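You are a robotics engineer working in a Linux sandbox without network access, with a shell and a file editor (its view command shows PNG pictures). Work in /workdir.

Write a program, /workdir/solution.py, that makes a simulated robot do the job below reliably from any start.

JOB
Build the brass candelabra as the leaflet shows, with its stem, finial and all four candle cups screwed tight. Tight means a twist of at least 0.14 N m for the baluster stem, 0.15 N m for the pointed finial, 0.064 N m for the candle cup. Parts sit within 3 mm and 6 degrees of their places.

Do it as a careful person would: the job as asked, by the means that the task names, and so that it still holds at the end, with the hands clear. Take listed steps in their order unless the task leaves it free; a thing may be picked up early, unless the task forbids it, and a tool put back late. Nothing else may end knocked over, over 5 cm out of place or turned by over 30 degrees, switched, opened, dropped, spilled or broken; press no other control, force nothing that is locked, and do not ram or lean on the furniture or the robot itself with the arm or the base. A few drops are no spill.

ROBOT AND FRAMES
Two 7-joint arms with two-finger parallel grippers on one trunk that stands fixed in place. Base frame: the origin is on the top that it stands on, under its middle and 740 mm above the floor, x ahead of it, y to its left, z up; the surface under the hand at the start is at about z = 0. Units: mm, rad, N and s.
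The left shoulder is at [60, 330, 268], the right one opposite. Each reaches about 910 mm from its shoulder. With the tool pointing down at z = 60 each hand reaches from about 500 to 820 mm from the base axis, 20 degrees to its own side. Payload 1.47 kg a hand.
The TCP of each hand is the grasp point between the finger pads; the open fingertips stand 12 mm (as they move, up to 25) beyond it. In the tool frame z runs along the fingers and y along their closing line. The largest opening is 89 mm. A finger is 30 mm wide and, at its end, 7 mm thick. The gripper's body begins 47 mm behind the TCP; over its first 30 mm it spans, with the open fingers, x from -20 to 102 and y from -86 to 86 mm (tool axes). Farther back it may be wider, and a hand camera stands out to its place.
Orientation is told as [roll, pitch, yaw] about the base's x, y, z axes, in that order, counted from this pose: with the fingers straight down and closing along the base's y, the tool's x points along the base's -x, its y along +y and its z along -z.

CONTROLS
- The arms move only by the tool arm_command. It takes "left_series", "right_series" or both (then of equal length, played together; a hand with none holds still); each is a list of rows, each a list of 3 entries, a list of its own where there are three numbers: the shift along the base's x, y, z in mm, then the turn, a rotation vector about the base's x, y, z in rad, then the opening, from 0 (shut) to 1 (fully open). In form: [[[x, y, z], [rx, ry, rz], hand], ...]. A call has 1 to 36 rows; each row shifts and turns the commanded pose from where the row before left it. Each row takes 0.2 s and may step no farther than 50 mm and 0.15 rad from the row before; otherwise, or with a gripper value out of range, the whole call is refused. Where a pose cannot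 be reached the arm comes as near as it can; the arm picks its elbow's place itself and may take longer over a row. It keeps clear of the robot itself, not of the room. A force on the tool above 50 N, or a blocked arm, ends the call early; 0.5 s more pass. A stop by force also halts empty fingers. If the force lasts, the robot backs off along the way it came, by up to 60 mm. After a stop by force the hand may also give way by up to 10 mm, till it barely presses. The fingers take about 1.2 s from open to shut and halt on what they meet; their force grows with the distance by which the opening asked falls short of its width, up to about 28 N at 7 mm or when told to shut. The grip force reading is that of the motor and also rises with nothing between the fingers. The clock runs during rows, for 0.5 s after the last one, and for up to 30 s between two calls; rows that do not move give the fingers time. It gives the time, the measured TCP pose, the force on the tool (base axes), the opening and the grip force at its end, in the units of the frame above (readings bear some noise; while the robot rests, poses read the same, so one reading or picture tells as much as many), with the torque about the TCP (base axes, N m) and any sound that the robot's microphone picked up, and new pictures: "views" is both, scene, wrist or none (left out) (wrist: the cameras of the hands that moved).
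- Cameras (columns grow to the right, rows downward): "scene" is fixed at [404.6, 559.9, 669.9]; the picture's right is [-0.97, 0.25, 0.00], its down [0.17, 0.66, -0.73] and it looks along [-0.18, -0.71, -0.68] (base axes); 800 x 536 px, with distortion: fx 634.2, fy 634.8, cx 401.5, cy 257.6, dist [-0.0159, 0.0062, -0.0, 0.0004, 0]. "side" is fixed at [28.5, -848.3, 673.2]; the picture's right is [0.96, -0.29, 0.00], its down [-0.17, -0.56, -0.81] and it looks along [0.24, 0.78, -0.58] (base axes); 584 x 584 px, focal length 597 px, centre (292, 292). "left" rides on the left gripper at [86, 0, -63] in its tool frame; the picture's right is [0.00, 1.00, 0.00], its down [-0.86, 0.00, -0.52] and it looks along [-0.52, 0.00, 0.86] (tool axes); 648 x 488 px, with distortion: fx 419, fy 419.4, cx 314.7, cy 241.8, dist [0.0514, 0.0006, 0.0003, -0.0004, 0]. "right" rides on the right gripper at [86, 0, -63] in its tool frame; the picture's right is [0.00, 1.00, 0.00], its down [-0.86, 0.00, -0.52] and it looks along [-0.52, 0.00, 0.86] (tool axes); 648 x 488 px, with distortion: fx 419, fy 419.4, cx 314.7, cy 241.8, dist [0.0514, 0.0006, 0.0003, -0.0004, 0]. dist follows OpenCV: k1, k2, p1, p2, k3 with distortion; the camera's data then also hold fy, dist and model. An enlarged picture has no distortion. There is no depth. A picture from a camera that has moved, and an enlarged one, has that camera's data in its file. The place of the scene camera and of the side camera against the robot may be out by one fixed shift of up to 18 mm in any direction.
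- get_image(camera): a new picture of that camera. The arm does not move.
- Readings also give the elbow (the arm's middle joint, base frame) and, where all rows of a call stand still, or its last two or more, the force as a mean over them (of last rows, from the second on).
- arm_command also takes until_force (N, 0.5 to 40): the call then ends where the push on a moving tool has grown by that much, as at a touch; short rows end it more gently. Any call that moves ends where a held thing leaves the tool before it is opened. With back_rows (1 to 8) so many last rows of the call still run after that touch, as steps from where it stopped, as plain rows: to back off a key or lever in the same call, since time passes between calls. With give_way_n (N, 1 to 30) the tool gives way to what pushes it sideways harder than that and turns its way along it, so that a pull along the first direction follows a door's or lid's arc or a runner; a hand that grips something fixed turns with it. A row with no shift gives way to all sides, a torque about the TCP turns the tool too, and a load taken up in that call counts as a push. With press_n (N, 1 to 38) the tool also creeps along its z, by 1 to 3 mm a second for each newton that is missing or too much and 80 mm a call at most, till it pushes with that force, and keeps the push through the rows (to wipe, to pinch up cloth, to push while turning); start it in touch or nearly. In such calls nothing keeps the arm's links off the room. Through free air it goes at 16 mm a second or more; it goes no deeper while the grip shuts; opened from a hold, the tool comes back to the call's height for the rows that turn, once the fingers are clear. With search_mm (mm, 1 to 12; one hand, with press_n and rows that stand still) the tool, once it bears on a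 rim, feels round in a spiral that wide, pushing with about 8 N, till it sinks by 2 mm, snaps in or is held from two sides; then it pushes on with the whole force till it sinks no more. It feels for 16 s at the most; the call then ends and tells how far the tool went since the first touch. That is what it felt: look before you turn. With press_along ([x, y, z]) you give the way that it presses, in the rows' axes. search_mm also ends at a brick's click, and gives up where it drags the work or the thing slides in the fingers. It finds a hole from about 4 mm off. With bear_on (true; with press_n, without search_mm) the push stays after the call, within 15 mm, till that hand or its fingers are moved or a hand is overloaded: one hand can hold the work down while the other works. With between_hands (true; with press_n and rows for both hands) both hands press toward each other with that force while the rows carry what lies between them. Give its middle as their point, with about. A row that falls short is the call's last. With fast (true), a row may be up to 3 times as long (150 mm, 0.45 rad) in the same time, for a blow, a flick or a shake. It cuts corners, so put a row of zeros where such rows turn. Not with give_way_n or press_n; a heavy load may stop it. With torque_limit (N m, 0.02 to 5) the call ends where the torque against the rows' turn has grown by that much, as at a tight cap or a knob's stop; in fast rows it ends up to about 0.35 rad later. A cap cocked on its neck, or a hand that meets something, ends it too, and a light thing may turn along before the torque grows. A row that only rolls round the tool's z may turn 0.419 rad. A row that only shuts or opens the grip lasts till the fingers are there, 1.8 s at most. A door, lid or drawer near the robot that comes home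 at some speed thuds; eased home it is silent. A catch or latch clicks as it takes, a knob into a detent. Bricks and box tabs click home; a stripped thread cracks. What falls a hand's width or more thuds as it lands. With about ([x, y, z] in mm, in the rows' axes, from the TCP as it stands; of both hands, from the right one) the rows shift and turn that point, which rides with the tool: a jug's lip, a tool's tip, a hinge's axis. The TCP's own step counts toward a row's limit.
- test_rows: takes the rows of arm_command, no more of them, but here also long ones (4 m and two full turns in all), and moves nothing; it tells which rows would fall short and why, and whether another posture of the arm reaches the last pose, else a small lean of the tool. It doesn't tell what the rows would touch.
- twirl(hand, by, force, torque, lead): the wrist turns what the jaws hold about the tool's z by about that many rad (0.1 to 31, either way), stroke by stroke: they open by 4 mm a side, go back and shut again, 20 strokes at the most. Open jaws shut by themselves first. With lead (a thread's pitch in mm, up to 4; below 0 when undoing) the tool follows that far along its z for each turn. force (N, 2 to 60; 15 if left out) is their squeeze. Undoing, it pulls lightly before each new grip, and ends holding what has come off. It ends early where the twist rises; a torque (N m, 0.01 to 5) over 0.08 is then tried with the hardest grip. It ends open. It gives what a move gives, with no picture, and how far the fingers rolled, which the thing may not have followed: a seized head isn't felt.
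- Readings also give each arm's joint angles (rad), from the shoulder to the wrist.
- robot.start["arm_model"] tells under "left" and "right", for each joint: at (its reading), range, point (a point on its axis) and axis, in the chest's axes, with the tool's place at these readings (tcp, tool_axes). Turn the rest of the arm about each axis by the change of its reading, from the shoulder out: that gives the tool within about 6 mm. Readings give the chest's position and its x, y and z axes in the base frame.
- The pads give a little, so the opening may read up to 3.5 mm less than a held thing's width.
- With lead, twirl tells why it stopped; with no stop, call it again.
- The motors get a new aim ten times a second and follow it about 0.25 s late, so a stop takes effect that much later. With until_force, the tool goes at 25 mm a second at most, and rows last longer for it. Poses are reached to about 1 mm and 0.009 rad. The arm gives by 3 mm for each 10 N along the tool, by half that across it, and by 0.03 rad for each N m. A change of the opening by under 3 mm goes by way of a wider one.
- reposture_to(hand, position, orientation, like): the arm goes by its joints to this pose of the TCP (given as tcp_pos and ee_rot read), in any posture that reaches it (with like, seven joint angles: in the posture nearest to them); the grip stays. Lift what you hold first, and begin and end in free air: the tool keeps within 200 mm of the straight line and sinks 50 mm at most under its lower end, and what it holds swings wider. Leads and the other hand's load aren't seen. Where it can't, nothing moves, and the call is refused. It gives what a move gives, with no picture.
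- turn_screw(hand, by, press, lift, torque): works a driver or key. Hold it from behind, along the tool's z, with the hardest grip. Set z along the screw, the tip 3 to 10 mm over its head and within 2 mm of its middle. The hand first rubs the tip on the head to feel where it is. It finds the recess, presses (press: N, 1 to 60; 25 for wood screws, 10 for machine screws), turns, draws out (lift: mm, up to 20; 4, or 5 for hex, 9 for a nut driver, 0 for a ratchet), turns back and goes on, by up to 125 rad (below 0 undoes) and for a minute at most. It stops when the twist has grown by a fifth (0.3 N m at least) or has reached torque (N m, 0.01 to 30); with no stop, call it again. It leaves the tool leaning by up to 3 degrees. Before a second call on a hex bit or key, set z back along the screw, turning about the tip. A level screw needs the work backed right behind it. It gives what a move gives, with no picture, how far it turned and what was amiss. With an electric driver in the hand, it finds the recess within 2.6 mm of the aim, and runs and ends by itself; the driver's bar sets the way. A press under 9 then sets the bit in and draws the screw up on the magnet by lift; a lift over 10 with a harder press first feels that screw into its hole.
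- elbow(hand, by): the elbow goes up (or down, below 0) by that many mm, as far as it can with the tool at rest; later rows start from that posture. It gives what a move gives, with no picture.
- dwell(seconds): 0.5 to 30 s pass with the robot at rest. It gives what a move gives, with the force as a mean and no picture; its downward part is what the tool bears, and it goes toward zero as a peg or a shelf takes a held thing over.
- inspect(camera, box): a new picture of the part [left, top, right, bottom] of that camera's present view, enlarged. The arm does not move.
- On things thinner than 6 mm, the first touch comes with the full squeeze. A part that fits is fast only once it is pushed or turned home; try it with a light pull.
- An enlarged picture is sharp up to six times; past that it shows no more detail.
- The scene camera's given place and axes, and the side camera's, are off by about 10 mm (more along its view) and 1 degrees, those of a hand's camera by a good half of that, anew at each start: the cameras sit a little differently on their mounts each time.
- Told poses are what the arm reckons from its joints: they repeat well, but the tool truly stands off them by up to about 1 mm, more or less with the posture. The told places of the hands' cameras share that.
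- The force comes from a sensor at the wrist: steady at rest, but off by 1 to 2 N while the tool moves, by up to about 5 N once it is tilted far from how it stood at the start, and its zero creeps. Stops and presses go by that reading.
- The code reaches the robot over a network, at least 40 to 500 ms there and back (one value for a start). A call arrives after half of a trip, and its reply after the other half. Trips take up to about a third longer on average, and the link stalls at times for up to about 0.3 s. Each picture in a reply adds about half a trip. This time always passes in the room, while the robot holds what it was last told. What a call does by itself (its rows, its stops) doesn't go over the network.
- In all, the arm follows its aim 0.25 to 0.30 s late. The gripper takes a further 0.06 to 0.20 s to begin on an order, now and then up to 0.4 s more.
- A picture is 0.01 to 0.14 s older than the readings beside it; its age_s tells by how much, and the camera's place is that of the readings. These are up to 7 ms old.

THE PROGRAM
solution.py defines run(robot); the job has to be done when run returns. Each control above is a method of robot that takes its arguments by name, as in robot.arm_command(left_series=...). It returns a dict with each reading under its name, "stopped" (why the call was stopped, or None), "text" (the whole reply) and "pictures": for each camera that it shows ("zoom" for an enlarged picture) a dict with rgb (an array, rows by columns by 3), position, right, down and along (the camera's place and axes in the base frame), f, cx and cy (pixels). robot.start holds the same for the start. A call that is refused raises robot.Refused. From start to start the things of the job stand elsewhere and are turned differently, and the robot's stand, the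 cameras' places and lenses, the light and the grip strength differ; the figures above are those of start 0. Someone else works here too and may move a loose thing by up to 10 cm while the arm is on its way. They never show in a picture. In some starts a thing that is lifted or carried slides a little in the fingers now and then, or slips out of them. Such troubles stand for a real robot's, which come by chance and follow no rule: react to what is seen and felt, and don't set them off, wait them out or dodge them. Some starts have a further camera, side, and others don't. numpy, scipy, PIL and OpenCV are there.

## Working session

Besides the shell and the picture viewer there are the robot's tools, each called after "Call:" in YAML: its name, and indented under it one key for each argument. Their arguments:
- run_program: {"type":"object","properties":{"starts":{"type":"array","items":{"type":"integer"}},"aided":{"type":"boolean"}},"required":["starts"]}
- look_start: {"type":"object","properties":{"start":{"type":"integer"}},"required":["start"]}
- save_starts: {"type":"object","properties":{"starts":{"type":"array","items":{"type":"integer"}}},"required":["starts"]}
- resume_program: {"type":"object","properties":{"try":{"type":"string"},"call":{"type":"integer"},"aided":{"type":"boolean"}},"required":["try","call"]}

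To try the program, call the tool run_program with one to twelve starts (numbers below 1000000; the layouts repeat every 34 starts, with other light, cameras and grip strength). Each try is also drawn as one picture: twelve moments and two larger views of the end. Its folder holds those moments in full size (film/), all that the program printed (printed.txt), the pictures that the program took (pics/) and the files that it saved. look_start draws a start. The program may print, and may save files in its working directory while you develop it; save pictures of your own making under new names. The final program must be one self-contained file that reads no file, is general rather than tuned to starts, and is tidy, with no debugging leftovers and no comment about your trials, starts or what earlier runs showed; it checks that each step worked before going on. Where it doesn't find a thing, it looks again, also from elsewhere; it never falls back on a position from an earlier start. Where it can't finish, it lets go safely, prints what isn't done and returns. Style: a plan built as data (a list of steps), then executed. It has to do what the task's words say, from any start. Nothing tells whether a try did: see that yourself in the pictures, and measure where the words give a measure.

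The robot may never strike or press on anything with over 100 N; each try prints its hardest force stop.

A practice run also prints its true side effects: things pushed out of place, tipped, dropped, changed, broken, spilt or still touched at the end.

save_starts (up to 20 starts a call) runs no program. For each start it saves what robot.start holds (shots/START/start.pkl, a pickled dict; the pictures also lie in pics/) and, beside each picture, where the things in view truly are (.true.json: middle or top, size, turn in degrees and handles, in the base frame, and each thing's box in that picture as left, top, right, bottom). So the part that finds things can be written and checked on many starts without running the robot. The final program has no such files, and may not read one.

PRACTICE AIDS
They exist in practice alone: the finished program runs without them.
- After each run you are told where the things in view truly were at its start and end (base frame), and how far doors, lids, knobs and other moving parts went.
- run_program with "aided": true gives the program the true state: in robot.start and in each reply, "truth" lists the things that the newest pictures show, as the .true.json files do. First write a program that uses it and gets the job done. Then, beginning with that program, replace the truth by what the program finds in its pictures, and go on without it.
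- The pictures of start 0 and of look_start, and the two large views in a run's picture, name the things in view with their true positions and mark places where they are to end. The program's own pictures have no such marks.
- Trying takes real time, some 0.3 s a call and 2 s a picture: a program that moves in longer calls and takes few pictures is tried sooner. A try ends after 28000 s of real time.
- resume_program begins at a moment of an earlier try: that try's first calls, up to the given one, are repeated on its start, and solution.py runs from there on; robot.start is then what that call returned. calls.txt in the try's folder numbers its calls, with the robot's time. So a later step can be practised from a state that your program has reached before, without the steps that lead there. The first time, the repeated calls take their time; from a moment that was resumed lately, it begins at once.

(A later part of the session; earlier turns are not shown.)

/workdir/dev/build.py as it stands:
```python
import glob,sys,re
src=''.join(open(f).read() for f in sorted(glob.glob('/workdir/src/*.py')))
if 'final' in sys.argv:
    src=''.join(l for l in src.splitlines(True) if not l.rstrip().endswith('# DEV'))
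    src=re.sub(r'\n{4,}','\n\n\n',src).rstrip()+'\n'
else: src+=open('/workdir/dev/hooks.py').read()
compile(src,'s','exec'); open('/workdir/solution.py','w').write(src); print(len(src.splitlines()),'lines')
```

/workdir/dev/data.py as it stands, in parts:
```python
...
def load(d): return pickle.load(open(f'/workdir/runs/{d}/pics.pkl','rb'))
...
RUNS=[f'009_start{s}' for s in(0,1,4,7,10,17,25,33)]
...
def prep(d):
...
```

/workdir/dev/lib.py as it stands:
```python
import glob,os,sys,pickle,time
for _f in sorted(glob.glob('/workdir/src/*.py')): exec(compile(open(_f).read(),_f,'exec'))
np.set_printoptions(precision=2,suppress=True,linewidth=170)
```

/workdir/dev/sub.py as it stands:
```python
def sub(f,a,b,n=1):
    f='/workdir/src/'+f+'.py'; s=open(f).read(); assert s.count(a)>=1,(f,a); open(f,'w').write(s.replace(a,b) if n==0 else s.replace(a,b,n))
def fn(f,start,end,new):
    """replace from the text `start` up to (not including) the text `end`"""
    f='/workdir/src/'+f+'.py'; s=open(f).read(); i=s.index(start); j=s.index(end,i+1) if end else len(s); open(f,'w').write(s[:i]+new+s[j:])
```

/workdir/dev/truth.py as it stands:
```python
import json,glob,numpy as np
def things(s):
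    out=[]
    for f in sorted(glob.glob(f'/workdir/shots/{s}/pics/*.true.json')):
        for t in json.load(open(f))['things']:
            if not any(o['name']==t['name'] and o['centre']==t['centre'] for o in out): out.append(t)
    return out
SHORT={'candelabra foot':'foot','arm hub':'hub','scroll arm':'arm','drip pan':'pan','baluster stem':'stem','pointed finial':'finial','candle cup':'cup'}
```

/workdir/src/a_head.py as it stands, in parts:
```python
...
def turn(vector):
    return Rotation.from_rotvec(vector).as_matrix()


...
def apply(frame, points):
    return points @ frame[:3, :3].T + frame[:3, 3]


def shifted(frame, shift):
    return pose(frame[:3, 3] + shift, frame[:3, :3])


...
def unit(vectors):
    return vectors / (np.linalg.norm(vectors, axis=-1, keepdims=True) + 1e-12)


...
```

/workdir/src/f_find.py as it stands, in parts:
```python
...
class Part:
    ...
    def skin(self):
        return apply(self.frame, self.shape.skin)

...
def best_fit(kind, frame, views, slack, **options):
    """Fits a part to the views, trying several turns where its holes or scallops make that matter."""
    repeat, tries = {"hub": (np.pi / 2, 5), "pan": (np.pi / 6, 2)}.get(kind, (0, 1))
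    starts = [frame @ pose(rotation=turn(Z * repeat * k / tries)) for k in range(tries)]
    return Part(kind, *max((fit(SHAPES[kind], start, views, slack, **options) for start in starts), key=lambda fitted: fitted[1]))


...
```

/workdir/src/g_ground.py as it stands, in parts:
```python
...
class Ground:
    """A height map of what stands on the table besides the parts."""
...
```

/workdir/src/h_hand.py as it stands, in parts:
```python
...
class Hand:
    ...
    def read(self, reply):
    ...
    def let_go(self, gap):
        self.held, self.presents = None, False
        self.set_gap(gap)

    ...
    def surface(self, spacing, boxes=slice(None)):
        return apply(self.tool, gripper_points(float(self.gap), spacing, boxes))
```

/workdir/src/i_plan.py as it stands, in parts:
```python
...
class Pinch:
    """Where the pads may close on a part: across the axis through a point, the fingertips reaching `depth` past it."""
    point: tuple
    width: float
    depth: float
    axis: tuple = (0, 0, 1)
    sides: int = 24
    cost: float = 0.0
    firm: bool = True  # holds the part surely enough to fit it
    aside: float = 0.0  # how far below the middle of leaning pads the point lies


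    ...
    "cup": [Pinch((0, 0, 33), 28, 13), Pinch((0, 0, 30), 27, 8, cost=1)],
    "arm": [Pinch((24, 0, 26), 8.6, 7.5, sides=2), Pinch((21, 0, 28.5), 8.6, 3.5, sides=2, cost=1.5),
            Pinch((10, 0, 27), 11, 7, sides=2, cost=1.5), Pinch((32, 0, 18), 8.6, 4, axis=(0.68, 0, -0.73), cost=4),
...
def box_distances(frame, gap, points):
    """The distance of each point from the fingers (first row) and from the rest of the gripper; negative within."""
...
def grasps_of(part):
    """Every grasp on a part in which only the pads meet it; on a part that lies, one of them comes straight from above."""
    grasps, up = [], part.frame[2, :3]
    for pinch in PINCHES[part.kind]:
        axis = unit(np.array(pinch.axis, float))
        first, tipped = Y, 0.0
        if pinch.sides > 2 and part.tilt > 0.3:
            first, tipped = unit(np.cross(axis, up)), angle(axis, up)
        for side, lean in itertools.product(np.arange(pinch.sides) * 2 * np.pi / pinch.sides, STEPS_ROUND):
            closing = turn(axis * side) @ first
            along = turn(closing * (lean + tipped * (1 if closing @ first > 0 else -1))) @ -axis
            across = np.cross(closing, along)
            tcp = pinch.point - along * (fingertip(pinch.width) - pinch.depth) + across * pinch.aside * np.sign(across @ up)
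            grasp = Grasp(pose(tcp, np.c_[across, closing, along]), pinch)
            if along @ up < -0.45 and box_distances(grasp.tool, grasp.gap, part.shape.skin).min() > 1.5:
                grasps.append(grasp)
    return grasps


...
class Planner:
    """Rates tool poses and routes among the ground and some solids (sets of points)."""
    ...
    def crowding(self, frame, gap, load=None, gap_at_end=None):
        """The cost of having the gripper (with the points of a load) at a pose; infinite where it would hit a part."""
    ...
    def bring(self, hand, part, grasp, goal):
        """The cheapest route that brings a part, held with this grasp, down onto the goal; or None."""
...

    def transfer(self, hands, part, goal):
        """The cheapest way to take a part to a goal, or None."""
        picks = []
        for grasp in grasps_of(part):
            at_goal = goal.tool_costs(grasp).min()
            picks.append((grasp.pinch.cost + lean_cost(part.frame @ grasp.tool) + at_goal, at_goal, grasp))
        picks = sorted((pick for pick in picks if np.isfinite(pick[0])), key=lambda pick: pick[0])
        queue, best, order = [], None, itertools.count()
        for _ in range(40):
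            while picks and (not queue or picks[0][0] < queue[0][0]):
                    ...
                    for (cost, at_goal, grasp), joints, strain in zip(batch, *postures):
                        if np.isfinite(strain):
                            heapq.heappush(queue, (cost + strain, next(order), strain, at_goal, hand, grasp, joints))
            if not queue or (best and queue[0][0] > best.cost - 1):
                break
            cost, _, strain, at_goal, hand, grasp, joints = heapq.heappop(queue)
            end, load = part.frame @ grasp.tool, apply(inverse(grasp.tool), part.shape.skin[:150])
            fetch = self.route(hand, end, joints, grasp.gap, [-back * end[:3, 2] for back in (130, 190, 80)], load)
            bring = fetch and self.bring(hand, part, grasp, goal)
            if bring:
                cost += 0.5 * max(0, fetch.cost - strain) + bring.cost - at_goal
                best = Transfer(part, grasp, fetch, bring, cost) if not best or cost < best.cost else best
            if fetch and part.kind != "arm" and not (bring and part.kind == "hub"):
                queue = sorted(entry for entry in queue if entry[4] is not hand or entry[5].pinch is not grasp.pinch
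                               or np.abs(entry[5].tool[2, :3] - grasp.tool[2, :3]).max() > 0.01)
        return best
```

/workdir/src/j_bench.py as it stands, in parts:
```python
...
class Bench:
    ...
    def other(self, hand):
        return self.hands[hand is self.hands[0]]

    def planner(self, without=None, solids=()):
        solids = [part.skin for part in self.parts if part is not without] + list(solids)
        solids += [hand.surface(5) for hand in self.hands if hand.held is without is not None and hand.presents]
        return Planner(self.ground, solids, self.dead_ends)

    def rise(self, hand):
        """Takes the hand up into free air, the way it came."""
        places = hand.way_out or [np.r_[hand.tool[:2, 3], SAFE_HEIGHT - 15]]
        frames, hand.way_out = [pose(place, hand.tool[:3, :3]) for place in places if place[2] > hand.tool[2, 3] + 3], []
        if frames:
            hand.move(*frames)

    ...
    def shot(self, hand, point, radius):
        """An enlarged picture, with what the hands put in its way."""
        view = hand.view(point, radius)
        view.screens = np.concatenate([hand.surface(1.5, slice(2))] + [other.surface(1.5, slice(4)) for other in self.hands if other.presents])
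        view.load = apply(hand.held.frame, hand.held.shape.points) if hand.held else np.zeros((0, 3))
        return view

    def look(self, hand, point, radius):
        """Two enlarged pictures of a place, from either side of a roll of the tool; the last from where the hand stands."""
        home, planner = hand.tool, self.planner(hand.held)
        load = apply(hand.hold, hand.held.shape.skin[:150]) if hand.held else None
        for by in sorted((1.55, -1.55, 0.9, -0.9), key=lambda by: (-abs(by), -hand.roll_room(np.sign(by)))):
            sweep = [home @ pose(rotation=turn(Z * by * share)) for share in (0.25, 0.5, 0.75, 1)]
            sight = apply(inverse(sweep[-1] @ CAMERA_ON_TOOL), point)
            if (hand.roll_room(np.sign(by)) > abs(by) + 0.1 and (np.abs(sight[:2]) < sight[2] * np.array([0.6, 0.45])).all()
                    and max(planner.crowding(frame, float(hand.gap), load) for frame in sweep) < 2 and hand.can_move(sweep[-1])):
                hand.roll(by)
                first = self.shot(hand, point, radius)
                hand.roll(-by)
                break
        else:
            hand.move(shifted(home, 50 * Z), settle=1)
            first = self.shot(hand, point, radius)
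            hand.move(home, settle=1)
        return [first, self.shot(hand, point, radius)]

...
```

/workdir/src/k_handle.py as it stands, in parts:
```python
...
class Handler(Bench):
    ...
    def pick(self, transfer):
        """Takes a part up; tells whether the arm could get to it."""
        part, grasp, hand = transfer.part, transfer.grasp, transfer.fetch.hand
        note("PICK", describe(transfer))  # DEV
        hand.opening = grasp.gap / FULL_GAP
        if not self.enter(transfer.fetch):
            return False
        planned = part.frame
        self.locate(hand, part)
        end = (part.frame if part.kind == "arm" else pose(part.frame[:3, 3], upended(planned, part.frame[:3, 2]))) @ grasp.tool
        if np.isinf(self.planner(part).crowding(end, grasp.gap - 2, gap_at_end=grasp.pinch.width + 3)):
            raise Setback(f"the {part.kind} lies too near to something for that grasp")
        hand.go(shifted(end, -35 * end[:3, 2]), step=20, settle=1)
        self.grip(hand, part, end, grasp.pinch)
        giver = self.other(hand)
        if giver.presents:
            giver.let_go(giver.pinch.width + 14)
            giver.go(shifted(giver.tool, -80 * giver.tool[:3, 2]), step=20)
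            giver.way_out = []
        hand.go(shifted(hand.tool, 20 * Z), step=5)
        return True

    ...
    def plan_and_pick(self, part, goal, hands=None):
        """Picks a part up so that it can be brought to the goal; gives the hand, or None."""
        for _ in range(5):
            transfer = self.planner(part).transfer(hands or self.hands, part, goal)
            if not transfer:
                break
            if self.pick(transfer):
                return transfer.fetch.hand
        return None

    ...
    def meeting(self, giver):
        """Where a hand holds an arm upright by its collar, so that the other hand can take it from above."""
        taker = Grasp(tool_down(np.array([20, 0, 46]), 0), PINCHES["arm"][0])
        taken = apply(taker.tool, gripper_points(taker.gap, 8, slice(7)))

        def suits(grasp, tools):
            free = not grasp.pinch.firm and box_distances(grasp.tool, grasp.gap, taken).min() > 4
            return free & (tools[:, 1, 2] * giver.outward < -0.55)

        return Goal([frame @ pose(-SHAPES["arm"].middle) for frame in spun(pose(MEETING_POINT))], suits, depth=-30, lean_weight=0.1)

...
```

```bash
cd /workdir && python3 - <<'EOF'
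exec(open('/workdir/dev/sub.py').read())
f='i_plan'
sub(f,'''    sides: int = 24
''','''    closing: tuple = None  # the line along which they close, unless the part is round there
''')
fn(f,'    "arm": [Pinch','}\n','''    "arm": [Pinch((24, 0, 26), 8.6, 7.5, closing=(0, 1, 0)), Pinch((21, 0, 28.5), 8.6, 3.5, closing=(0, 1, 0), cost=1.5),
            Pinch((10, 0, 27), 11, 7, closing=(0, 1, 0), cost=1.5), Pinch((32, 0, 18), 8.6, 4, axis=(0.68, 0, -0.73), cost=4),
            Pinch((ARM_REACH, 0, 44.5), 20, 6.5, cost=2, firm=False), Pinch((ARM_REACH, 0, 44.5), 20, 3.5, cost=3, firm=False),
            Pinch((0, 0, -2), 8, 3, closing=(1, 0, 0), cost=0.5, firm=False),
            Pinch((0, 0, -2), 8, 0.5, closing=(1, 0, 0), cost=1.5, firm=False)],
''')
fn(f,'        first, tipped = Y, 0.0','            along = ','''        first = np.array(pinch.closing, float) if pinch.closing else unit(np.cross(axis, up)) if part.tilt > 0.3 else Y
        tipped = np.arctan2(np.cross(axis, up) @ first, axis @ up) if part.tilt > 0.3 else 0.0
        for side, lean in itertools.product(STEPS_ROUND[::12 if pinch.closing else 1], STEPS_ROUND):
            closing = turn(axis * side) @ first
''')
sub('f_find','''    return Part(kind, *max((fit(SHAPES[kind], start, views, slack, **options) for start in starts), key=lambda fitted: fitted[1]))
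''','''    frame, support = max((fit(SHAPES[kind], start, views, slack, **options) for start in starts), key=lambda fitted: fitted[1])
    return Part(kind, shifted(frame, max(0, -apply(frame, SHAPES[kind].points)[:, 2].min()) * Z), support)
''')
sub('k_handle','box_distances(grasp.tool, grasp.gap, taken).min() > 4','box_distances(grasp.tool, grasp.gap - 3, taken).min() > 3')
sub('k_handle','giver.let_go(giver.pinch.width + 14)','giver.let_go(giver.pinch.width + 9)')
sub('k_handle','holds an arm upright by its collar,','holds an arm upright by its peg or collar,')
sub('i_plan','firm: bool = True  # holds the part surely enough to fit it','firm: bool = True  # lets the part be fitted; other pinches only serve to move it or hand it over')
EOF
cat > /tmp/t.py <<'EOF'
exec(open('/workdir/dev/data.py').read())
for d in RUNS:
    lens,V,T,G,C=prep(d); V=[v for v in V if v.tag=='survey']
    P=pickle.load(open(f'/workdir/runs/{d}/parts.pkl','rb'))
    for p in P: p.frame=shifted(p.frame,max(0,-p.skin[:,2].min())*Z)
    pickle.dump(P,open(f'/workdir/runs/{d}/parts.pkl','wb'))
    g=Ground(V,P); pickle.dump(g,open(f'/workdir/runs/{d}/ground.pkl','wb'))
EOF
export OMP_NUM_THREADS=1; python3 /tmp/t.py; (python3 dev/plantest.py 0 > /tmp/p0.txt 2>&1 & python3 dev/plantest.py 1 > /tmp/p1.txt 2>&1; wait); cat /tmp/p0.txt /tmp/p1.txt | grep -v "PICK [cpf]"
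```

```text
009_start0
   SITE [247.84 -24.51  24.05] 4.3104463 [260.   4.] 2.666088
   PICK arm [102.  24.  41.] tilt 21 pinch 4 cost 5.1 fetch r[110.  48.  85.] lean 11 c0.1 bring r[418. 268.  62.] lean 21 c2.3
   14 s
009_start4
   SITE [388.3    2.49  24.08] 2.5 [344.  28.] 1.7556008
   PICK arm [490.  73.  29.] tilt 0 pinch 0 cost 3.0 fetch r[491.  68.  42.] lean 30 c0.2 bring r[331.  78. 181.] lean 30 c0.9
   PICK arm [174. 215.  12.] tilt 74 pinch 5 cost 30.2 fetch r[192. 253.  38.] lean 14 c4.5 bring r[367. -44. 357.] lean 74 c1.0
   PICK arm [370.   0. 335.] tilt 0 pinch 3 cost 9.7 fetch l[371.  13. 344.] lean 22 c1.3 bring l[299.  21. 177.] lean 22 c2.3
   15 s
009_start10
   SITE [234.97 280.7   24.05] 9.37036 [428. 412.] 3.6672804
   PICK arm [378. 278.  12.] tilt 112 pinch 6 cost 7.0 fetch l[380. 328.  41.] lean 6 c1.0 bring l[403. 115.  41.] lean 6 c5.4
   PICK arm [285. 477.  34.] tilt 1 pinch 1 cost 10.1 fetch l[274. 481.  55.] lean 15 c1.2 bring l[451. 373. 189.] lean 15 c0.4
   PICK arm [126. 439.  29.] tilt 0 pinch 0 cost 8.5 fetch l[118. 444.  43.] lean 15 c6.5 bring l[404. 453. 183.] lean 15 c0.7
   PICK arm [118. 563.  29.] tilt 0 pinch 0 cost 3.0 fetch l[110. 557.  43.] lean 15 c0.8 bring l[469. 436. 183.] lean 15 c1.4
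   19 s
009_start25
   SITE [ 274.87 -140.13   24.09] 4.0 [ 296. -116.] 2.6603801
   11 s
009_start1
   SITE [319.84 -48.79  24.04] 0.0 [319.84 -48.79] 0.0
   PICK arm [ 77. 125.   8.] tilt 83 pinch 6 cost 4.7 fetch r[101.  82.  26.] lean 0 c4.1 bring r[358. -42. 307.] lean 83 c1.1
   PICK arm [370.   0. 335.] tilt 0 pinch 3 cost 8.0 fetch l[366.   3. 344.] lean 21 c0.2 bring l[329.   7. 177.] lean 21 c2.0
   16 s
009_start7
   SITE [144.93  67.84  24.14] 11.809436 [260.  64.] 2.0756638
   PICK arm [336. -84.  16.] tilt 71 pinch 4 cost 3.5 fetch r[344. -45.  44.] lean 14 c0.1 bring r[375. -43. 357.] lean 71 c0.9
   PICK arm [370.   0. 335.] tilt 0 pinch 1 cost 4.2 fetch l[374.  16. 356.] lean 0 c0.4 bring l[240.  30. 190.] lean 0 c0.0
   PICK arm [187. 241.  35.] tilt 0 pinch 1 cost 7.5 fetch r[195. 226.  56.] lean 0 c0.7 bring r[294.  44. 190.] lean 0 c0.0
   17 s
009_start17
   SITE [322.19  46.5   24.06] 3.0 [356.  64.] 1.6903707
   PICK arm [349. -75.  18.] tilt 57 pinch 7 cost 6.8 fetch l[ 314. -105.   27.] lean 1 c0.0 bring l[550. 285.  27.] lean 1 c5.3
   PICK arm [520. 320.  18.] tilt 57 pinch 4 cost 4.0 fetch r[486. 339.  43.] lean 20 c0.1 bring r[366. -41. 356.] lean 72 c0.9
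   SETBACK ('mount', 'arm', 4) the other hand cannot take the arm over
   11 s
009_start33
   SITE [188.45 -67.7   24.06] 7.6193833 [248. -68.] 3.118532
   PICK arm [468. 178.  29.] tilt 1 pinch 3 cost 9.3 fetch l[472. 172.  39.] lean 10 c0.1 bring l[201. -90. 178.] lean 11 c0.4
   PICK arm [357. 259.  12.] tilt 78 pinch 7 cost 4.9 fetch r[344. 214.  36.] lean 8 c0.1 bring r[414.  10. 309.] lean 78 c1.2
   16 s
```

```bash
cd /workdir && python3 - <<'EOF'
exec(open('/workdir/dev/sub.py').read())
sub('i_plan','''    def transfer(self, hands, part, goal):
        """The cheapest way to take a part to a goal, or None."""''','''    def transfer(self, hands, part, goal, onward=None):
        """The cheapest way to take a part to a goal, or None; onward is the planner for the way from the pick on."""''')
sub('i_plan','bring = fetch and self.bring(','bring = fetch and (onward or self).bring(')
fn('j_bench','    def planner(','    def rise','''    def planner(self, without=None, givers=()):
        solids = [part.skin for part in self.parts if part is not without] + [hand.surface(5) for hand in givers]
        return Planner(self.ground, solids, self.dead_ends)

    def givers(self):
        return [hand for hand in self.hands if hand.presents]

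''')
sub('j_bench','for other in self.hands if other.presents])','for other in self.givers()])')
sub('j_bench','home, planner = hand.tool, self.planner(hand.held)','home, planner = hand.tool, self.planner(hand.held, self.givers())')
sub('k_handle','self.planner(part).crowding(end, grasp.gap - 2','self.planner(part, self.givers()).crowding(end, grasp.gap - 2')
sub('k_handle','transfer = self.planner(part).transfer(hands or self.hands, part, goal)','transfer = self.planner(part, self.givers()).transfer(hands or self.hands, part, goal, self.planner(part))')
EOF
export OMP_NUM_THREADS=1; (python3 dev/plantest.py 0 > /tmp/p0.txt 2>&1 & python3 dev/plantest.py 1 > /tmp/p1.txt 2>&1; wait); cat /tmp/p0.txt /tmp/p1.txt | grep -v "PICK [cpf]" | grep "start\|335\|SETB"; python3 dev/build.py
```

```text
009_start0
009_start4
   PICK arm [370.   0. 335.] tilt 0 pinch 1 cost 3.6 fetch l[379.  15. 356.] lean 0 c0.2 bring l[354. -11. 190.] lean 0 c0.0
009_start10
009_start25
009_start1
009_start7
   PICK arm [370.   0. 335.] tilt 0 pinch 1 cost 4.2 fetch l[374.  16. 356.] lean 0 c0.4 bring l[240.  30. 190.] lean 0 c0.0
009_start17
   SETBACK ('mount', 'arm', 4) the other hand cannot take the arm over
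009_start33
1946 lines
```

Call:
run_program:
  starts: [6,0]

```text
start 6: the program ran to its end; ended at 1520 s after 910 calls; force stops 0; side effects: none; picture: runs/011_start6/film.png
truly, at the start (base frame, mm): candelabra foot middle [346.0, -76.0, 24.0], turned -100.0 degrees; arm hub middle [147.0, -116.0, 9.0], turned 132.0 degrees; scroll arm middle [465.0, -58.0, 28.0], turned -56.0 degrees; drip pan middle [221.0, -265.0, 21.0], turned -92.0 degrees; scroll arm middle [164.0, 211.0, 28.0], turned -88.0 degrees; drip pan middle [219.0, -345.0, 21.0], turned -92.0 degrees; scroll arm middle [321.0, 234.0, 28.0], turned -122.0 degrees; drip pan middle [301.0, -267.0, 21.0], turned -92.0 degrees; scroll arm middle [435.0, 177.0, 34.0], turned 120.0 degrees; drip pan middle [299.0, -347.0, 21.0], turned -92.0 degrees; baluster stem middle [233.0, -17.0, 68.0], turned 64.0 degrees; pointed finial middle [245.0, -169.0, 34.0], turned -36.0 degrees; candle cup middle [311.0, 26.0, 21.0], turned -38.0 degrees; candle cup middle [363.0, -315.0, 21.0], turned 57.0 degrees; candle cup middle [448.0, -222.0, 21.0], turned 155.0 degrees; candle cup middle [498.0, -345.0, 21.0], turned -46.0 degrees
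truly, at the end (base frame, mm): candelabra foot middle [350.0, -76.0, 24.0], turned -111.0 degrees; arm hub middle [350.0, -76.0, 148.0], turned -168.0 degrees; scroll arm middle [583.0, -482.0, 28.0], turned 120.0 degrees; drip pan middle [221.0, -265.0, 21.0], turned -92.0 degrees; scroll arm middle [406.0, -64.0, 167.0], turned 12.0 degrees; drip pan middle [219.0, -345.0, 21.0], turned -92.0 degrees; scroll arm middle [362.0, -132.0, 167.0], turned -78.0 degrees; drip pan middle [301.0, -267.0, 21.0], turned -92.0 degrees; scroll arm middle [338.0, -20.0, 167.0], turned 102.0 degrees; drip pan middle [299.0, -347.0, 21.0], turned -92.0 degrees; baluster stem middle [350.0, -76.0, 102.0], turned 21.0 degrees; pointed finial middle [350.0, -76.0, 191.0], turned 46.0 degrees; candle cup middle [420.0, -400.0, 21.0], turned -68.0 degrees; candle cup middle [363.0, -315.0, 21.0], turned 57.0 degrees; candle cup middle [448.0, -222.0, 21.0], turned 155.0 degrees; candle cup middle [498.0, -345.0, 21.0], turned -46.0 degrees
mount('stem', 1): the left hand did not get there (out of reach)
mount('finial', 1): the left hand did not get there (out of reach)
mount('arm', 4): the right hand did not get there (out of reach)
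mount('arm', 4): the fingers did not shut on the arm
mount('arm', 4): the fingers did not shut on the arm
mount('arm', 4): the fingers did not shut on the arm
mount('arm', 4): the fingers did not shut on the arm
mount('arm', 4): the fingers did not shut on the arm
Not done: ('mount', 'arm', 4) ('mount', 'pan', 1) ('mount', 'pan', 2) ('mount', 'pan', 3) ('mount', 'pan', 4) ('mount', 'cup', 1) ('mount', 'cup', 2) ('mount', 'cup', 3) ('mount', 'cup', 4) ('retighten', 'finial')

start 0: the program ran to its end; ended at 2415 s after 1623 calls; force stops 0; side effects: none; picture: runs/011_start0/film.png
truly, at the start (base frame, mm): candelabra foot middle [248.0, -24.0, 24.0], turned -70.0 degrees; arm hub middle [110.0, 70.0, 9.0], turned -174.0 degrees; scroll arm middle [321.0, 180.0, 34.0], turned -48.0 degrees; drip pan middle [166.0, -240.0, 21.0], turned -95.0 degrees; scroll arm middle [102.0, 24.0, 40.0], turned 79.0 degrees; drip pan middle [159.0, -319.0, 21.0], turned -95.0 degrees; scroll arm middle [176.0, 127.0, 28.0], turned -76.0 degrees; drip pan middle [245.0, -247.0, 21.0], turned -95.0 degrees; scroll arm middle [307.0, -131.0, 28.0], turned -4.0 degrees; drip pan middle [238.0, -326.0, 21.0], turned -95.0 degrees; baluster stem middle [471.0, 226.0, 68.0], turned 128.0 degrees; pointed finial middle [219.0, -153.0, 34.0], turned -135.0 degrees; candle cup middle [372.0, -264.0, 21.0], turned 77.0 degrees; candle cup middle [378.0, -326.0, 21.0], turned -44.0 degrees; candle cup middle [397.0, -56.0, 21.0], turned -70.0 degrees; candle cup middle [495.0, -373.0, 21.0], turned -120.0 degrees
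truly, at the end (base frame, mm): candelabra foot middle [262.0, 2.0, 24.0], turned -79.0 degrees; arm hub middle [262.0, 2.0, 148.0], turned -47.0 degrees; scroll arm middle [301.0, -40.0, 167.0], turned -47.0 degrees; drip pan middle [330.0, 65.0, 189.0], turned 175.0 degrees; scroll arm middle [220.0, -37.0, 167.0], turned -137.0 degrees; drip pan middle [194.0, -61.0, 189.0], turned 148.0 degrees; scroll arm middle [223.0, 44.0, 167.0], turned 133.0 degrees; drip pan middle [325.0, -65.0, 189.0], turned -16.0 degrees; scroll arm middle [304.0, 41.0, 167.0], turned 43.0 degrees; drip pan middle [200.0, 69.0, 189.0], turned 59.0 degrees; baluster stem middle [262.0, 2.0, 102.0], turned -162.0 degrees; pointed finial middle [262.0, 2.0, 191.0], turned -102.0 degrees; candle cup middle [325.0, -65.0, 206.0], turned 9.0 degrees; candle cup middle [199.0, 70.0, 206.0], turned -166.0 degrees; candle cup middle [195.0, -61.0, 206.0], turned -78.0 degrees; candle cup middle [411.0, -3.0, 14.0], turned -66.0 degrees
stand_foot(): the fingers did not shut on the foot
mount('arm', 4): the arm is no longer where it was
mount('pan', 4): the hand has no room at the seat of the pan
mount('pan', 4): the pan lies too near to something for that grasp
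mount('pan', 4): the pan lies too near to something for that grasp
mount('pan', 4): the pan lies too near to something for that grasp
mount('cup', 4): the part is no longer between the fingers
mount('cup', 4): the cup is no longer where it was
mount('cup', 4): the cup is no longer where it was
mount('cup', 4): the cup is no longer where it was
mount('cup', 4): the cup is no longer where it was
mount('cup', 4): the cup is no longer where it was
Not done: ('mount', 'cup', 4) ('retighten', 'finial')
```

```bash
cd /workdir; grep -v "^\S* \S* \S*   \. \|test every\|TWIST\|STROKE" runs/011_start6/log.txt | cut -c1-210 | head -170
```

```text
[0s c0 r0] STEP ('make_room',)
[5s c4 r5] STEP ('choose_site',)
[115s c80 r187] STOCK 16 [('foot', [346, -76, 24], 0, 0.4), ('stem', [234, -18, 68], 0, 0.35), ('pan', [221, -265, 21], 0, 0.31), ('pan', [301, -268, 20], 0, 0.3), ('pan', [219, -345, 21], 0, 0.28), ('pan', [29
[115s c80 r187] SITE [346.21 -76.45  24.08] 2.5 [346.21 -76.45] 2.5
[115s c80 r187] STEP ('clear_site',)
[115s c80 r188] PICK arm [465. -58.  29.] tilt 1 pinch 0 cost 1.3 fetch r[457. -47.  44.] lean 1 c0.0 bring r[ 587. -492.   44.] lean 0 c1.2
[150s c88 r215] FIT 1 arm at [443.76 -27.53   0.24] moved [-0.14 -0.51 -0.07] [ 0.19 -0.77  0.38] support 0.46
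[159s c93 r226] BRING r[ 588. -493.   44.] lean 0 c1.2
[169s c98 r245] HOLD 2 arm at [ 598.55 -513.54   53.76] moved [-0.23 -0.22  1.81] [-0.22 -0.52 -0.52] support 0.34
[180s c104 r261] PICK cup [312.  26.  21.] tilt 0 pinch 0 cost 1.3 fetch r[312.  26.  45.] lean 0 c0.0 bring r[ 420. -400.   45.] lean 0 c1.3
[188s c112 r272] FIT 3 cup at [311.7   24.97   0.  ] moved [ 0.13 -0.68  0.  ] [-0.02  0.   -0.09] support 0.47
[197s c117 r282] BRING r[ 420. -400.   44.] lean 0 c1.3
[204s c122 r295] HOLD 4 cup at [ 420.06 -400.64   53.92] moved [ 0.03 -0.18  1.79] [ 0.3  -0.48  0.01] support 0.47
[213s c127 r306] STEP ('stand_foot',)
[213s c127 r306] STEP ('mount', 'stem', 1)
[213s c127 r306] PICK stem [234. -18.  68.] tilt 0 pinch 0 cost 0.0 fetch l[234. -17. 103.] lean 0 c0.0 bring l[346. -76. 136.] lean 0 c0.0
[225s c136 r321] FIT 5 stem at [233.75 -17.3    0.01] moved [ 0.02  0.28 -0.  ] [ 0.03 -0.02  0.58] support 0.34
[234s c141 r330] BRING l[346. -77. 136.] lean 0 c0.0
[239s c146 r341] HOLD 6 stem at [345.89 -76.51 102.44] moved [ 0.02 -0.28  1.36] [ 0.32 -0.    0.01] support 0.22
[244s c151 r351] FIT 7 foot at [346.5  -75.93   0.22] moved [0.27 0.53 0.15] [ 0.02 -0.01  0.57] support 0.51
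[251s c155 r361] SINK 5.4 [ 0.9 -0.4  1. ] [-0.11  0.21]
[335s c201 r482] SETBACK mount ('stem', 1) the left hand did not get there (out of reach)
[336s c202 r483] STEP ('mount', 'hub', 1)
[336s c202 r484] PICK hub [ 147. -116.    9.] tilt 0 pinch 0 cost 0.0 fetch l[ 147. -116.   26.] lean 0 c0.0 bring l[346. -76. 170.] lean 0 c0.0
[345s c210 r496] FIT 8 hub at [ 147.24 -115.85    0.01] moved [ 0.07  0.39 -0.  ] [-0.01 -0.    0.2 ] support 0.41
[355s c215 r506] BRING l[346. -76. 170.] lean 0 c0.0
[360s c220 r515] HOLD 9 hub at [345.23 -75.41 227.44] moved [-0.2  -0.17  1.46] [-0.11  0.04 -0.28] support 0.44
[364s c225 r524] FIT 10 stem at [347.86 -76.8   34.38] moved [ 1.72 -0.81 -4.92] [-0.01 -0.03  0.82] support 0.24
[375s c229 r538] SINK -0.2 [-0.4  0.1  1.1] [-0.06 -0.21]
[382s c236 r550] FIT 11 hub at [348.36 -76.47 138.37] moved [ 0.26  0.01 -1.21] [ 0.14 -0.32  0.44] support 0.39
[382s c236 r551] FIT 12 hub at [348.24 -76.43 152.74] moved [ 0.16  0.06 -1.74] [ 0.   -0.17  0.52] support 0.09
[382s c236 r551] FIT 13 hub at [348.64 -76.34 166.92] moved [ 0.73  0.23 -2.46] [-0.49  0.94 -0.83] support 0.04
[382s c236 r551] SEAT hub [ 0.31  0.03 -1.21] 0.3 0.39
[382s c236 r551] STEP ('mount', 'finial', 1)
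[385s c237 r554] PICK finial [ 246. -170.   34.] tilt 0 pinch 0 cost 0.0 fetch l[ 246. -170.   56.] lean 0 c0.0 bring l[348. -76. 213.] lean 0 c0.0
[390s c241 r559] test left hand would fall short: row 3, 4, 5, 6, 7, 8, 9, 10, 11, 12 (row 3: the arm would meet the other arm; short by 0.0 mm and 0.07 rad; another posture of the arm reaches the last pose)
[390s c242 r559] test left hand would fall short: row 3, 4, 5, 6, 7 (row 3: the arm would meet the other arm; short by 0.0 mm and 0.07 rad; another posture of the arm reaches the last pose)
[394s c247 r566] FIT 14 finial at [ 245.9  -168.78    0.  ] moved [ 0.41  1.06 -0.  ] [-0.01  0.01  0.01] support 0.46
[402s c252 r577] BRING l[348. -77. 213.] lean 0 c0.0
[409s c257 r589] HOLD 15 finial at [348.03 -75.51 223.47] moved [ 0.43 -0.04  1.13] [-0.06 -0.76  0.01] support 0.32
[413s c262 r598] FIT 16 hub at [348.26 -76.59 138.49] moved [-0.1  -0.13 -1.1 ] [ 0.   -0.02  0.09] support 0.34
[421s c266 r610] SINK 6.8 [0.1 0.7 1.5] [-0.53  0.1 ]
[543s c330 r802] SETBACK mount ('finial', 1) the left hand did not get there (out of reach)
[544s c331 r803] STEP ('mount', 'arm', 1)
[544s c331 r804] PICK arm [435. 178.  35.] tilt 9 pinch 0 cost 2.6 fetch r[441. 168.  47.] lean 6 c0.1 bring r[336. -31. 182.] lean 15 c0.6
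[558s c340 r827] FIT 17 arm at [452.16 147.8    0.39] moved [ 0.72 -1.54  0.18] [ 0.26  0.15 -0.07] support 0.5
[566s c345 r839] BRING r[336. -31. 181.] lean 15 c0.9
[572s c350 r852] HOLD 18 arm at [344.24 -59.08 212.35] moved [ 1.11 -0.02 -1.04] [ 0.44 -0.09  0.08] support 0.44
[576s c355 r863] FIT 19 hub at [350.5  -77.47 138.39] moved [ 2.24 -0.88 -0.09] [ 0.   -0.01 86.86] support 0.37
[584s c359 r875] SINK 15.4 [-0.1  0.6  0. ] [0.46 0.69]
[587s c360 r880] SINK 0.6 [-0.4  0.1  1.7] [0.46 0.59]
[594s c367 r893] FIT 20 arm at [346.7  -59.28 139.13] moved [ 0.27  0.27 -1.1 ] [-1.27 -0.01 -0.13] support 0.46
[594s c367 r893] FIT 21 arm at [346.77 -59.48 139.57] moved [ 0.34  0.16 -9.28] [-1.45 -0.08 -0.17] support 0.46
[594s c367 r894] FIT 22 arm at [346.66 -58.77 153.04] moved [-0.15  0.33 -3.71] [-0.45 -0.46  0.13] support 0.1
[594s c367 r894] SEAT arm [ 0.27 -0.58  0.18] 1.4 0.46
[594s c367 r894] STEP ('mount', 'arm', 2)
[596s c368 r896] PICK arm [321. 234.  29.] tilt 1 pinch 0 cost 1.3 fetch r[329. 246.  44.] lean 1 c0.0 bring r[308. -87. 183.] lean 0 c1.1
[605s c376 r912] FIT 23 arm at [342.1  265.32   0.17] moved [ 0.75 -0.77 -0.  ] [ 0.04  0.09 -0.36] support 0.43
[614s c381 r924] BRING r[ 360. -120.  182.] lean 0 c1.4
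[620s c386 r939] HOLD 24 arm at [354.71 -95.8  209.54] moved [-0.92 -0.06  1.8 ] [ 0.23  0.7  -0.63] support 0.47
[625s c391 r950] FIT 25 hub at [350.37 -77.1  138.3 ] moved [-0.14  0.37 -0.09] [-0.   -0.   90.25] support 0.36
[632s c395 r963] SINK 15.8 [-0.4 -0.7  1.1] [0.43 0.6 ]
[633s c396 r967] SINK 15.6 [-0.6 -0.7  1. ] [0.43 0.5 ]
[638s c399 r975] SINK 16.0 [-0.8 -0.8  1.3] [0.02 0.06]
[639s c400 r979] SINK 15.8 [-0.9 -0.9  1.1] [-0.08 -0.04]
[644s c403 r987] SINK 16.6 [-0.5 -0.5  1.6] [-0.19  0.6 ]
[645s c404 r994] SINK 16.1 [ 0.  -0.1  1.1] [0.21 0.8 ]
[650s c407 r1002] SINK 16.1 [ 0.  -0.1  1.4] [0.59 0.7 ]
[651s c408 r1005] SINK 14.4 [ 2.9 -0.6 -0.8] [ 0.49 -0.8 ]
[655s c409 r1014] SINK -0.7 [ 0.5 -0.8  1.2] [ 0.69 -1.  ]
[662s c416 r1024] FIT 26 arm at [353.85 -95.9  138.28] moved [-0.4  -0.64 -1.61] [0.81 0.39 0.01] support 0.45
[662s c416 r1024] FIT 27 arm at [353.9  -95.82 138.46] moved [-0.35 -0.53 -9.88] [0.74 0.4  0.  ] support 0.46
[662s c416 r1025] FIT 28 arm at [353.63 -96.97 154.71] moved [-0.1  -1.3  -1.79] [0.11 0.87 0.45] support 0.12
[662s c416 r1025] SEAT arm [-0.55 -0.16 -0.85] 0.8 0.46
[662s c416 r1025] STEP ('mount', 'arm', 3)
[664s c417 r1027] PICK arm [164. 211.  29.] tilt 1 pinch 0 cost 1.5 fetch r[164. 221.  43.] lean 15 c0.1 bring r[304. -87. 182.] lean 15 c0.9
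[667s c419 r1031] test right hand would fall short: row 1, 2, 3, 4, 5, 6, 7 (row 1: the arm would meet the other arm; short by 14.0 mm and 0.0 rad; another posture of the arm reaches the last pose)
[667s c419 r1031] PICK arm [164. 211.  29.] tilt 1 pinch 0 cost 2.4 fetch r[164. 221.  43.] lean 15 c0.7 bring r[397. -67. 182.] lean 15 c0.9
[678s c427 r1047] FIT 29 arm at [163.46 248.67   0.51] moved [ 0.69 -0.7   0.06] [ 0.24  0.27 -0.09] support 0.46
[687s c432 r1057] BRING r[397. -67. 182.] lean 15 c0.9
[695s c437 r1073] HOLD 30 arm at [368.88 -73.12 208.91] moved [0.49 0.18 1.64] [0.54 0.21 0.72] support 0.22
[699s c442 r1083] FIT 31 hub at [350.12 -77.18 138.38] moved [-0.24 -0.08  0.08] [ 0.   -0.    0.65] support 0.48
[706s c446 r1092] SINK 16.9 [ 0.  -0.7  1.2] [ 0.1  -0.52]
[710s c447 r1099] SINK 1.2 [ 0.3 -0.3  1.3] [ 0.1  -0.62]
[717s c454 r1110] FIT 32 arm at [368.57 -72.78 139.67] moved [ 0.84 -0.48 -0.74] [ 0.28  1.64 -0.69] support 0.29
[717s c454 r1111] FIT 33 arm at [368.61 -72.74 139.89] moved [ 0.85 -0.41 -8.99] [ 0.22  1.57 -0.7 ] support 0.29
[717s c454 r1111] FIT 34 arm at [366.77 -73.23 150.28] moved [-2.43  2.78 -6.48] [-0.22  0.54  4.69] support 0.17
[717s c454 r1111] SEAT arm [-0.02  0.16  0.51] 1.6 0.29
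[717s c454 r1111] STEP ('mount', 'arm', 4)
[718s c455 r1113] PICK arm [ 579. -481.   29.] tilt 0 pinch 0 cost 1.1 fetch r[ 586. -493.   44.] lean 0 c0.0 bring r[308. -87. 183.] lean 0 c1.1
[728s c463 r1126] FIT 35 arm at [ 600.9  -515.33    0.31] moved [ 2.68 -1.92 -0.1 ] [ 0.25  0.37 -0.19] support 0.45
[730s c464 r1128] SETBACK mount ('arm', 4) the right hand did not get there (out of reach)
[732s c465 r1131] PICK arm [ 582. -483.   29.] tilt 0 pinch 0 cost 1.2 fetch r[ 589. -495.   44.] lean 0 c0.0 bring r[308. -87. 183.] lean 0 c1.1
[743s c473 r1145] FIT 36 arm at [ 601.05 -515.26    0.26] moved [ 0.09 -0.   -0.01] [0.01 0.09 0.19] support 0.47
[751s c477 r1154] SETBACK mount ('arm', 4) the fingers did not shut on the arm
[863s c553 r1316] FIT 37 foot at [349.88 -76.37   0.13] moved [-0.46  1.1  -0.09] [-0.06 -0.04 -0.  ] support 0.45
[863s c553 r1342] STOCK 16 [('pan', [221, -265, 21], 0, 0.3), ('pan', [218, -345, 21], 0, 0.28), ('pan', [298, -348, 21], 0, 0.28), ('pan', [301, -268, 21], 0, 0.3), ('cup', [497, -346, 21], 0, 0.4), ('cup', [4
[863s c553 r1342] PICK arm [ 582. -482.   29.] tilt 1 pinch 0 cost 1.2 fetch r[ 589. -495.   44.] lean 1 c0.0 bring r[308. -85. 183.] lean 0 c1.1
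[902s c562 r1381] FIT 38 arm at [ 600.96 -515.16    0.3 ] moved [0.21 0.02 0.  ] [ 0.29 -0.56 -0.1 ] support 0.49
[910s c566 r1389] SETBACK mount ('arm', 4) the fingers did not shut on the arm
[1020s c642 r1530] FIT 39 foot at [349.9  -76.59   0.13] moved [ 0.01 -0.2  -0.09] [-0.06 -0.03 -0.  ] support 0.46
[1020s c642 r1554] STOCK 16 [('pan', [301, -268, 21], 0, 0.31), ('pan', [298, -348, 21], 0, 0.28), ('pan', [219, -345, 21], 0, 0.26), ('pan', [221, -265, 21], 0, 0.26), ('cup', [497, -346, 21], 0, 0.42), ('cup'
[1020s c642 r1555] PICK arm [ 581. -482.   29.] tilt 1 pinch 0 cost 1.2 fetch r[ 589. -494.   44.] lean 1 c0.0 bring r[308. -86. 183.] lean 0 c1.1
[1057s c651 r1595] FIT 40 arm at [ 600.79 -515.1     0.24] moved [ 0.29 -0.11  0.02] [ 0.16 -0.51  0.15] support 0.49
[1065s c655 r1604] SETBACK mount ('arm', 4) the fingers did not shut on the arm
[1176s c731 r1747] FIT 41 foot at [349.83 -76.36   0.15] moved [-0.09  0.26 -0.07] [-0.07 -0.05 -0.  ] support 0.44
[1176s c731 r1768] STOCK 16 [('pan', [221, -265, 21], 0, 0.31), ('pan', [298, -348, 21], 0, 0.28), ('pan', [219, -345, 21], 0, 0.28), ('pan', [301, -268, 21], 0, 0.29), ('cup', [497, -346, 21], 0, 0.4), ('cup',
[1176s c731 r1768] PICK arm [ 582. -482.   29.] tilt 1 pinch 0 cost 1.2 fetch r[ 589. -495.   44.] lean 1 c0.0 bring r[308. -85. 183.] lean 0 c1.1
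[1210s c740 r1802] FIT 42 arm at [ 600.82 -515.09    0.15] moved [ 0.36  0.03 -0.06] [ 0.44 -0.29 -0.1 ] support 0.46
[1218s c744 r1811] SETBACK mount ('arm', 4) the fingers did not shut on the arm
[1330s c820 r1990] FIT 43 foot at [349.83 -76.33   0.16] moved [-0.03  0.06 -0.06] [-0.08 -0.05 -0.  ] support 0.45
[1330s c820 r2019] STOCK 16 [('pan', [221, -265, 21], 0, 0.31), ('pan', [298, -348, 21], 0, 0.28), ('pan', [218, -345, 21], 0, 0.29), ('pan', [301, -268, 21], 0, 0.29), ('cup', [497, -346, 21], 0, 0.4), ('cup',
[1330s c820 r2020] PICK arm [ 582. -482.   29.] tilt 1 pinch 0 cost 1.2 fetch r[ 589. -495.   44.] lean 1 c0.0 bring r[308. -85. 183.] lean 0 c1.1
[1372s c829 r2066] FIT 44 arm at [ 601.04 -515.28    0.33] moved [ 0.26 -0.09 -0.01] [ 0.25 -0.37  0.02] support 0.48
[1380s c833 r2077] SETBACK mount ('arm', 4) the fingers did not shut on the arm
[1490s c909 r2253] FIT 45 foot at [350.   -76.47   0.13] moved [ 0.16 -0.12 -0.1 ] [-0.06 -0.03 -0.  ] support 0.46
[1490s c909 r2280] STOCK 16 [('pan', [301, -268, 21], 0, 0.3), ('pan', [219, -345, 21], 0, 0.27), ('pan', [298, -348, 21], 0, 0.27), ('pan', [221, -265, 21], 0, 0.25), ('cup', [497, -346, 21], 0, 0.41), ('cup',
```

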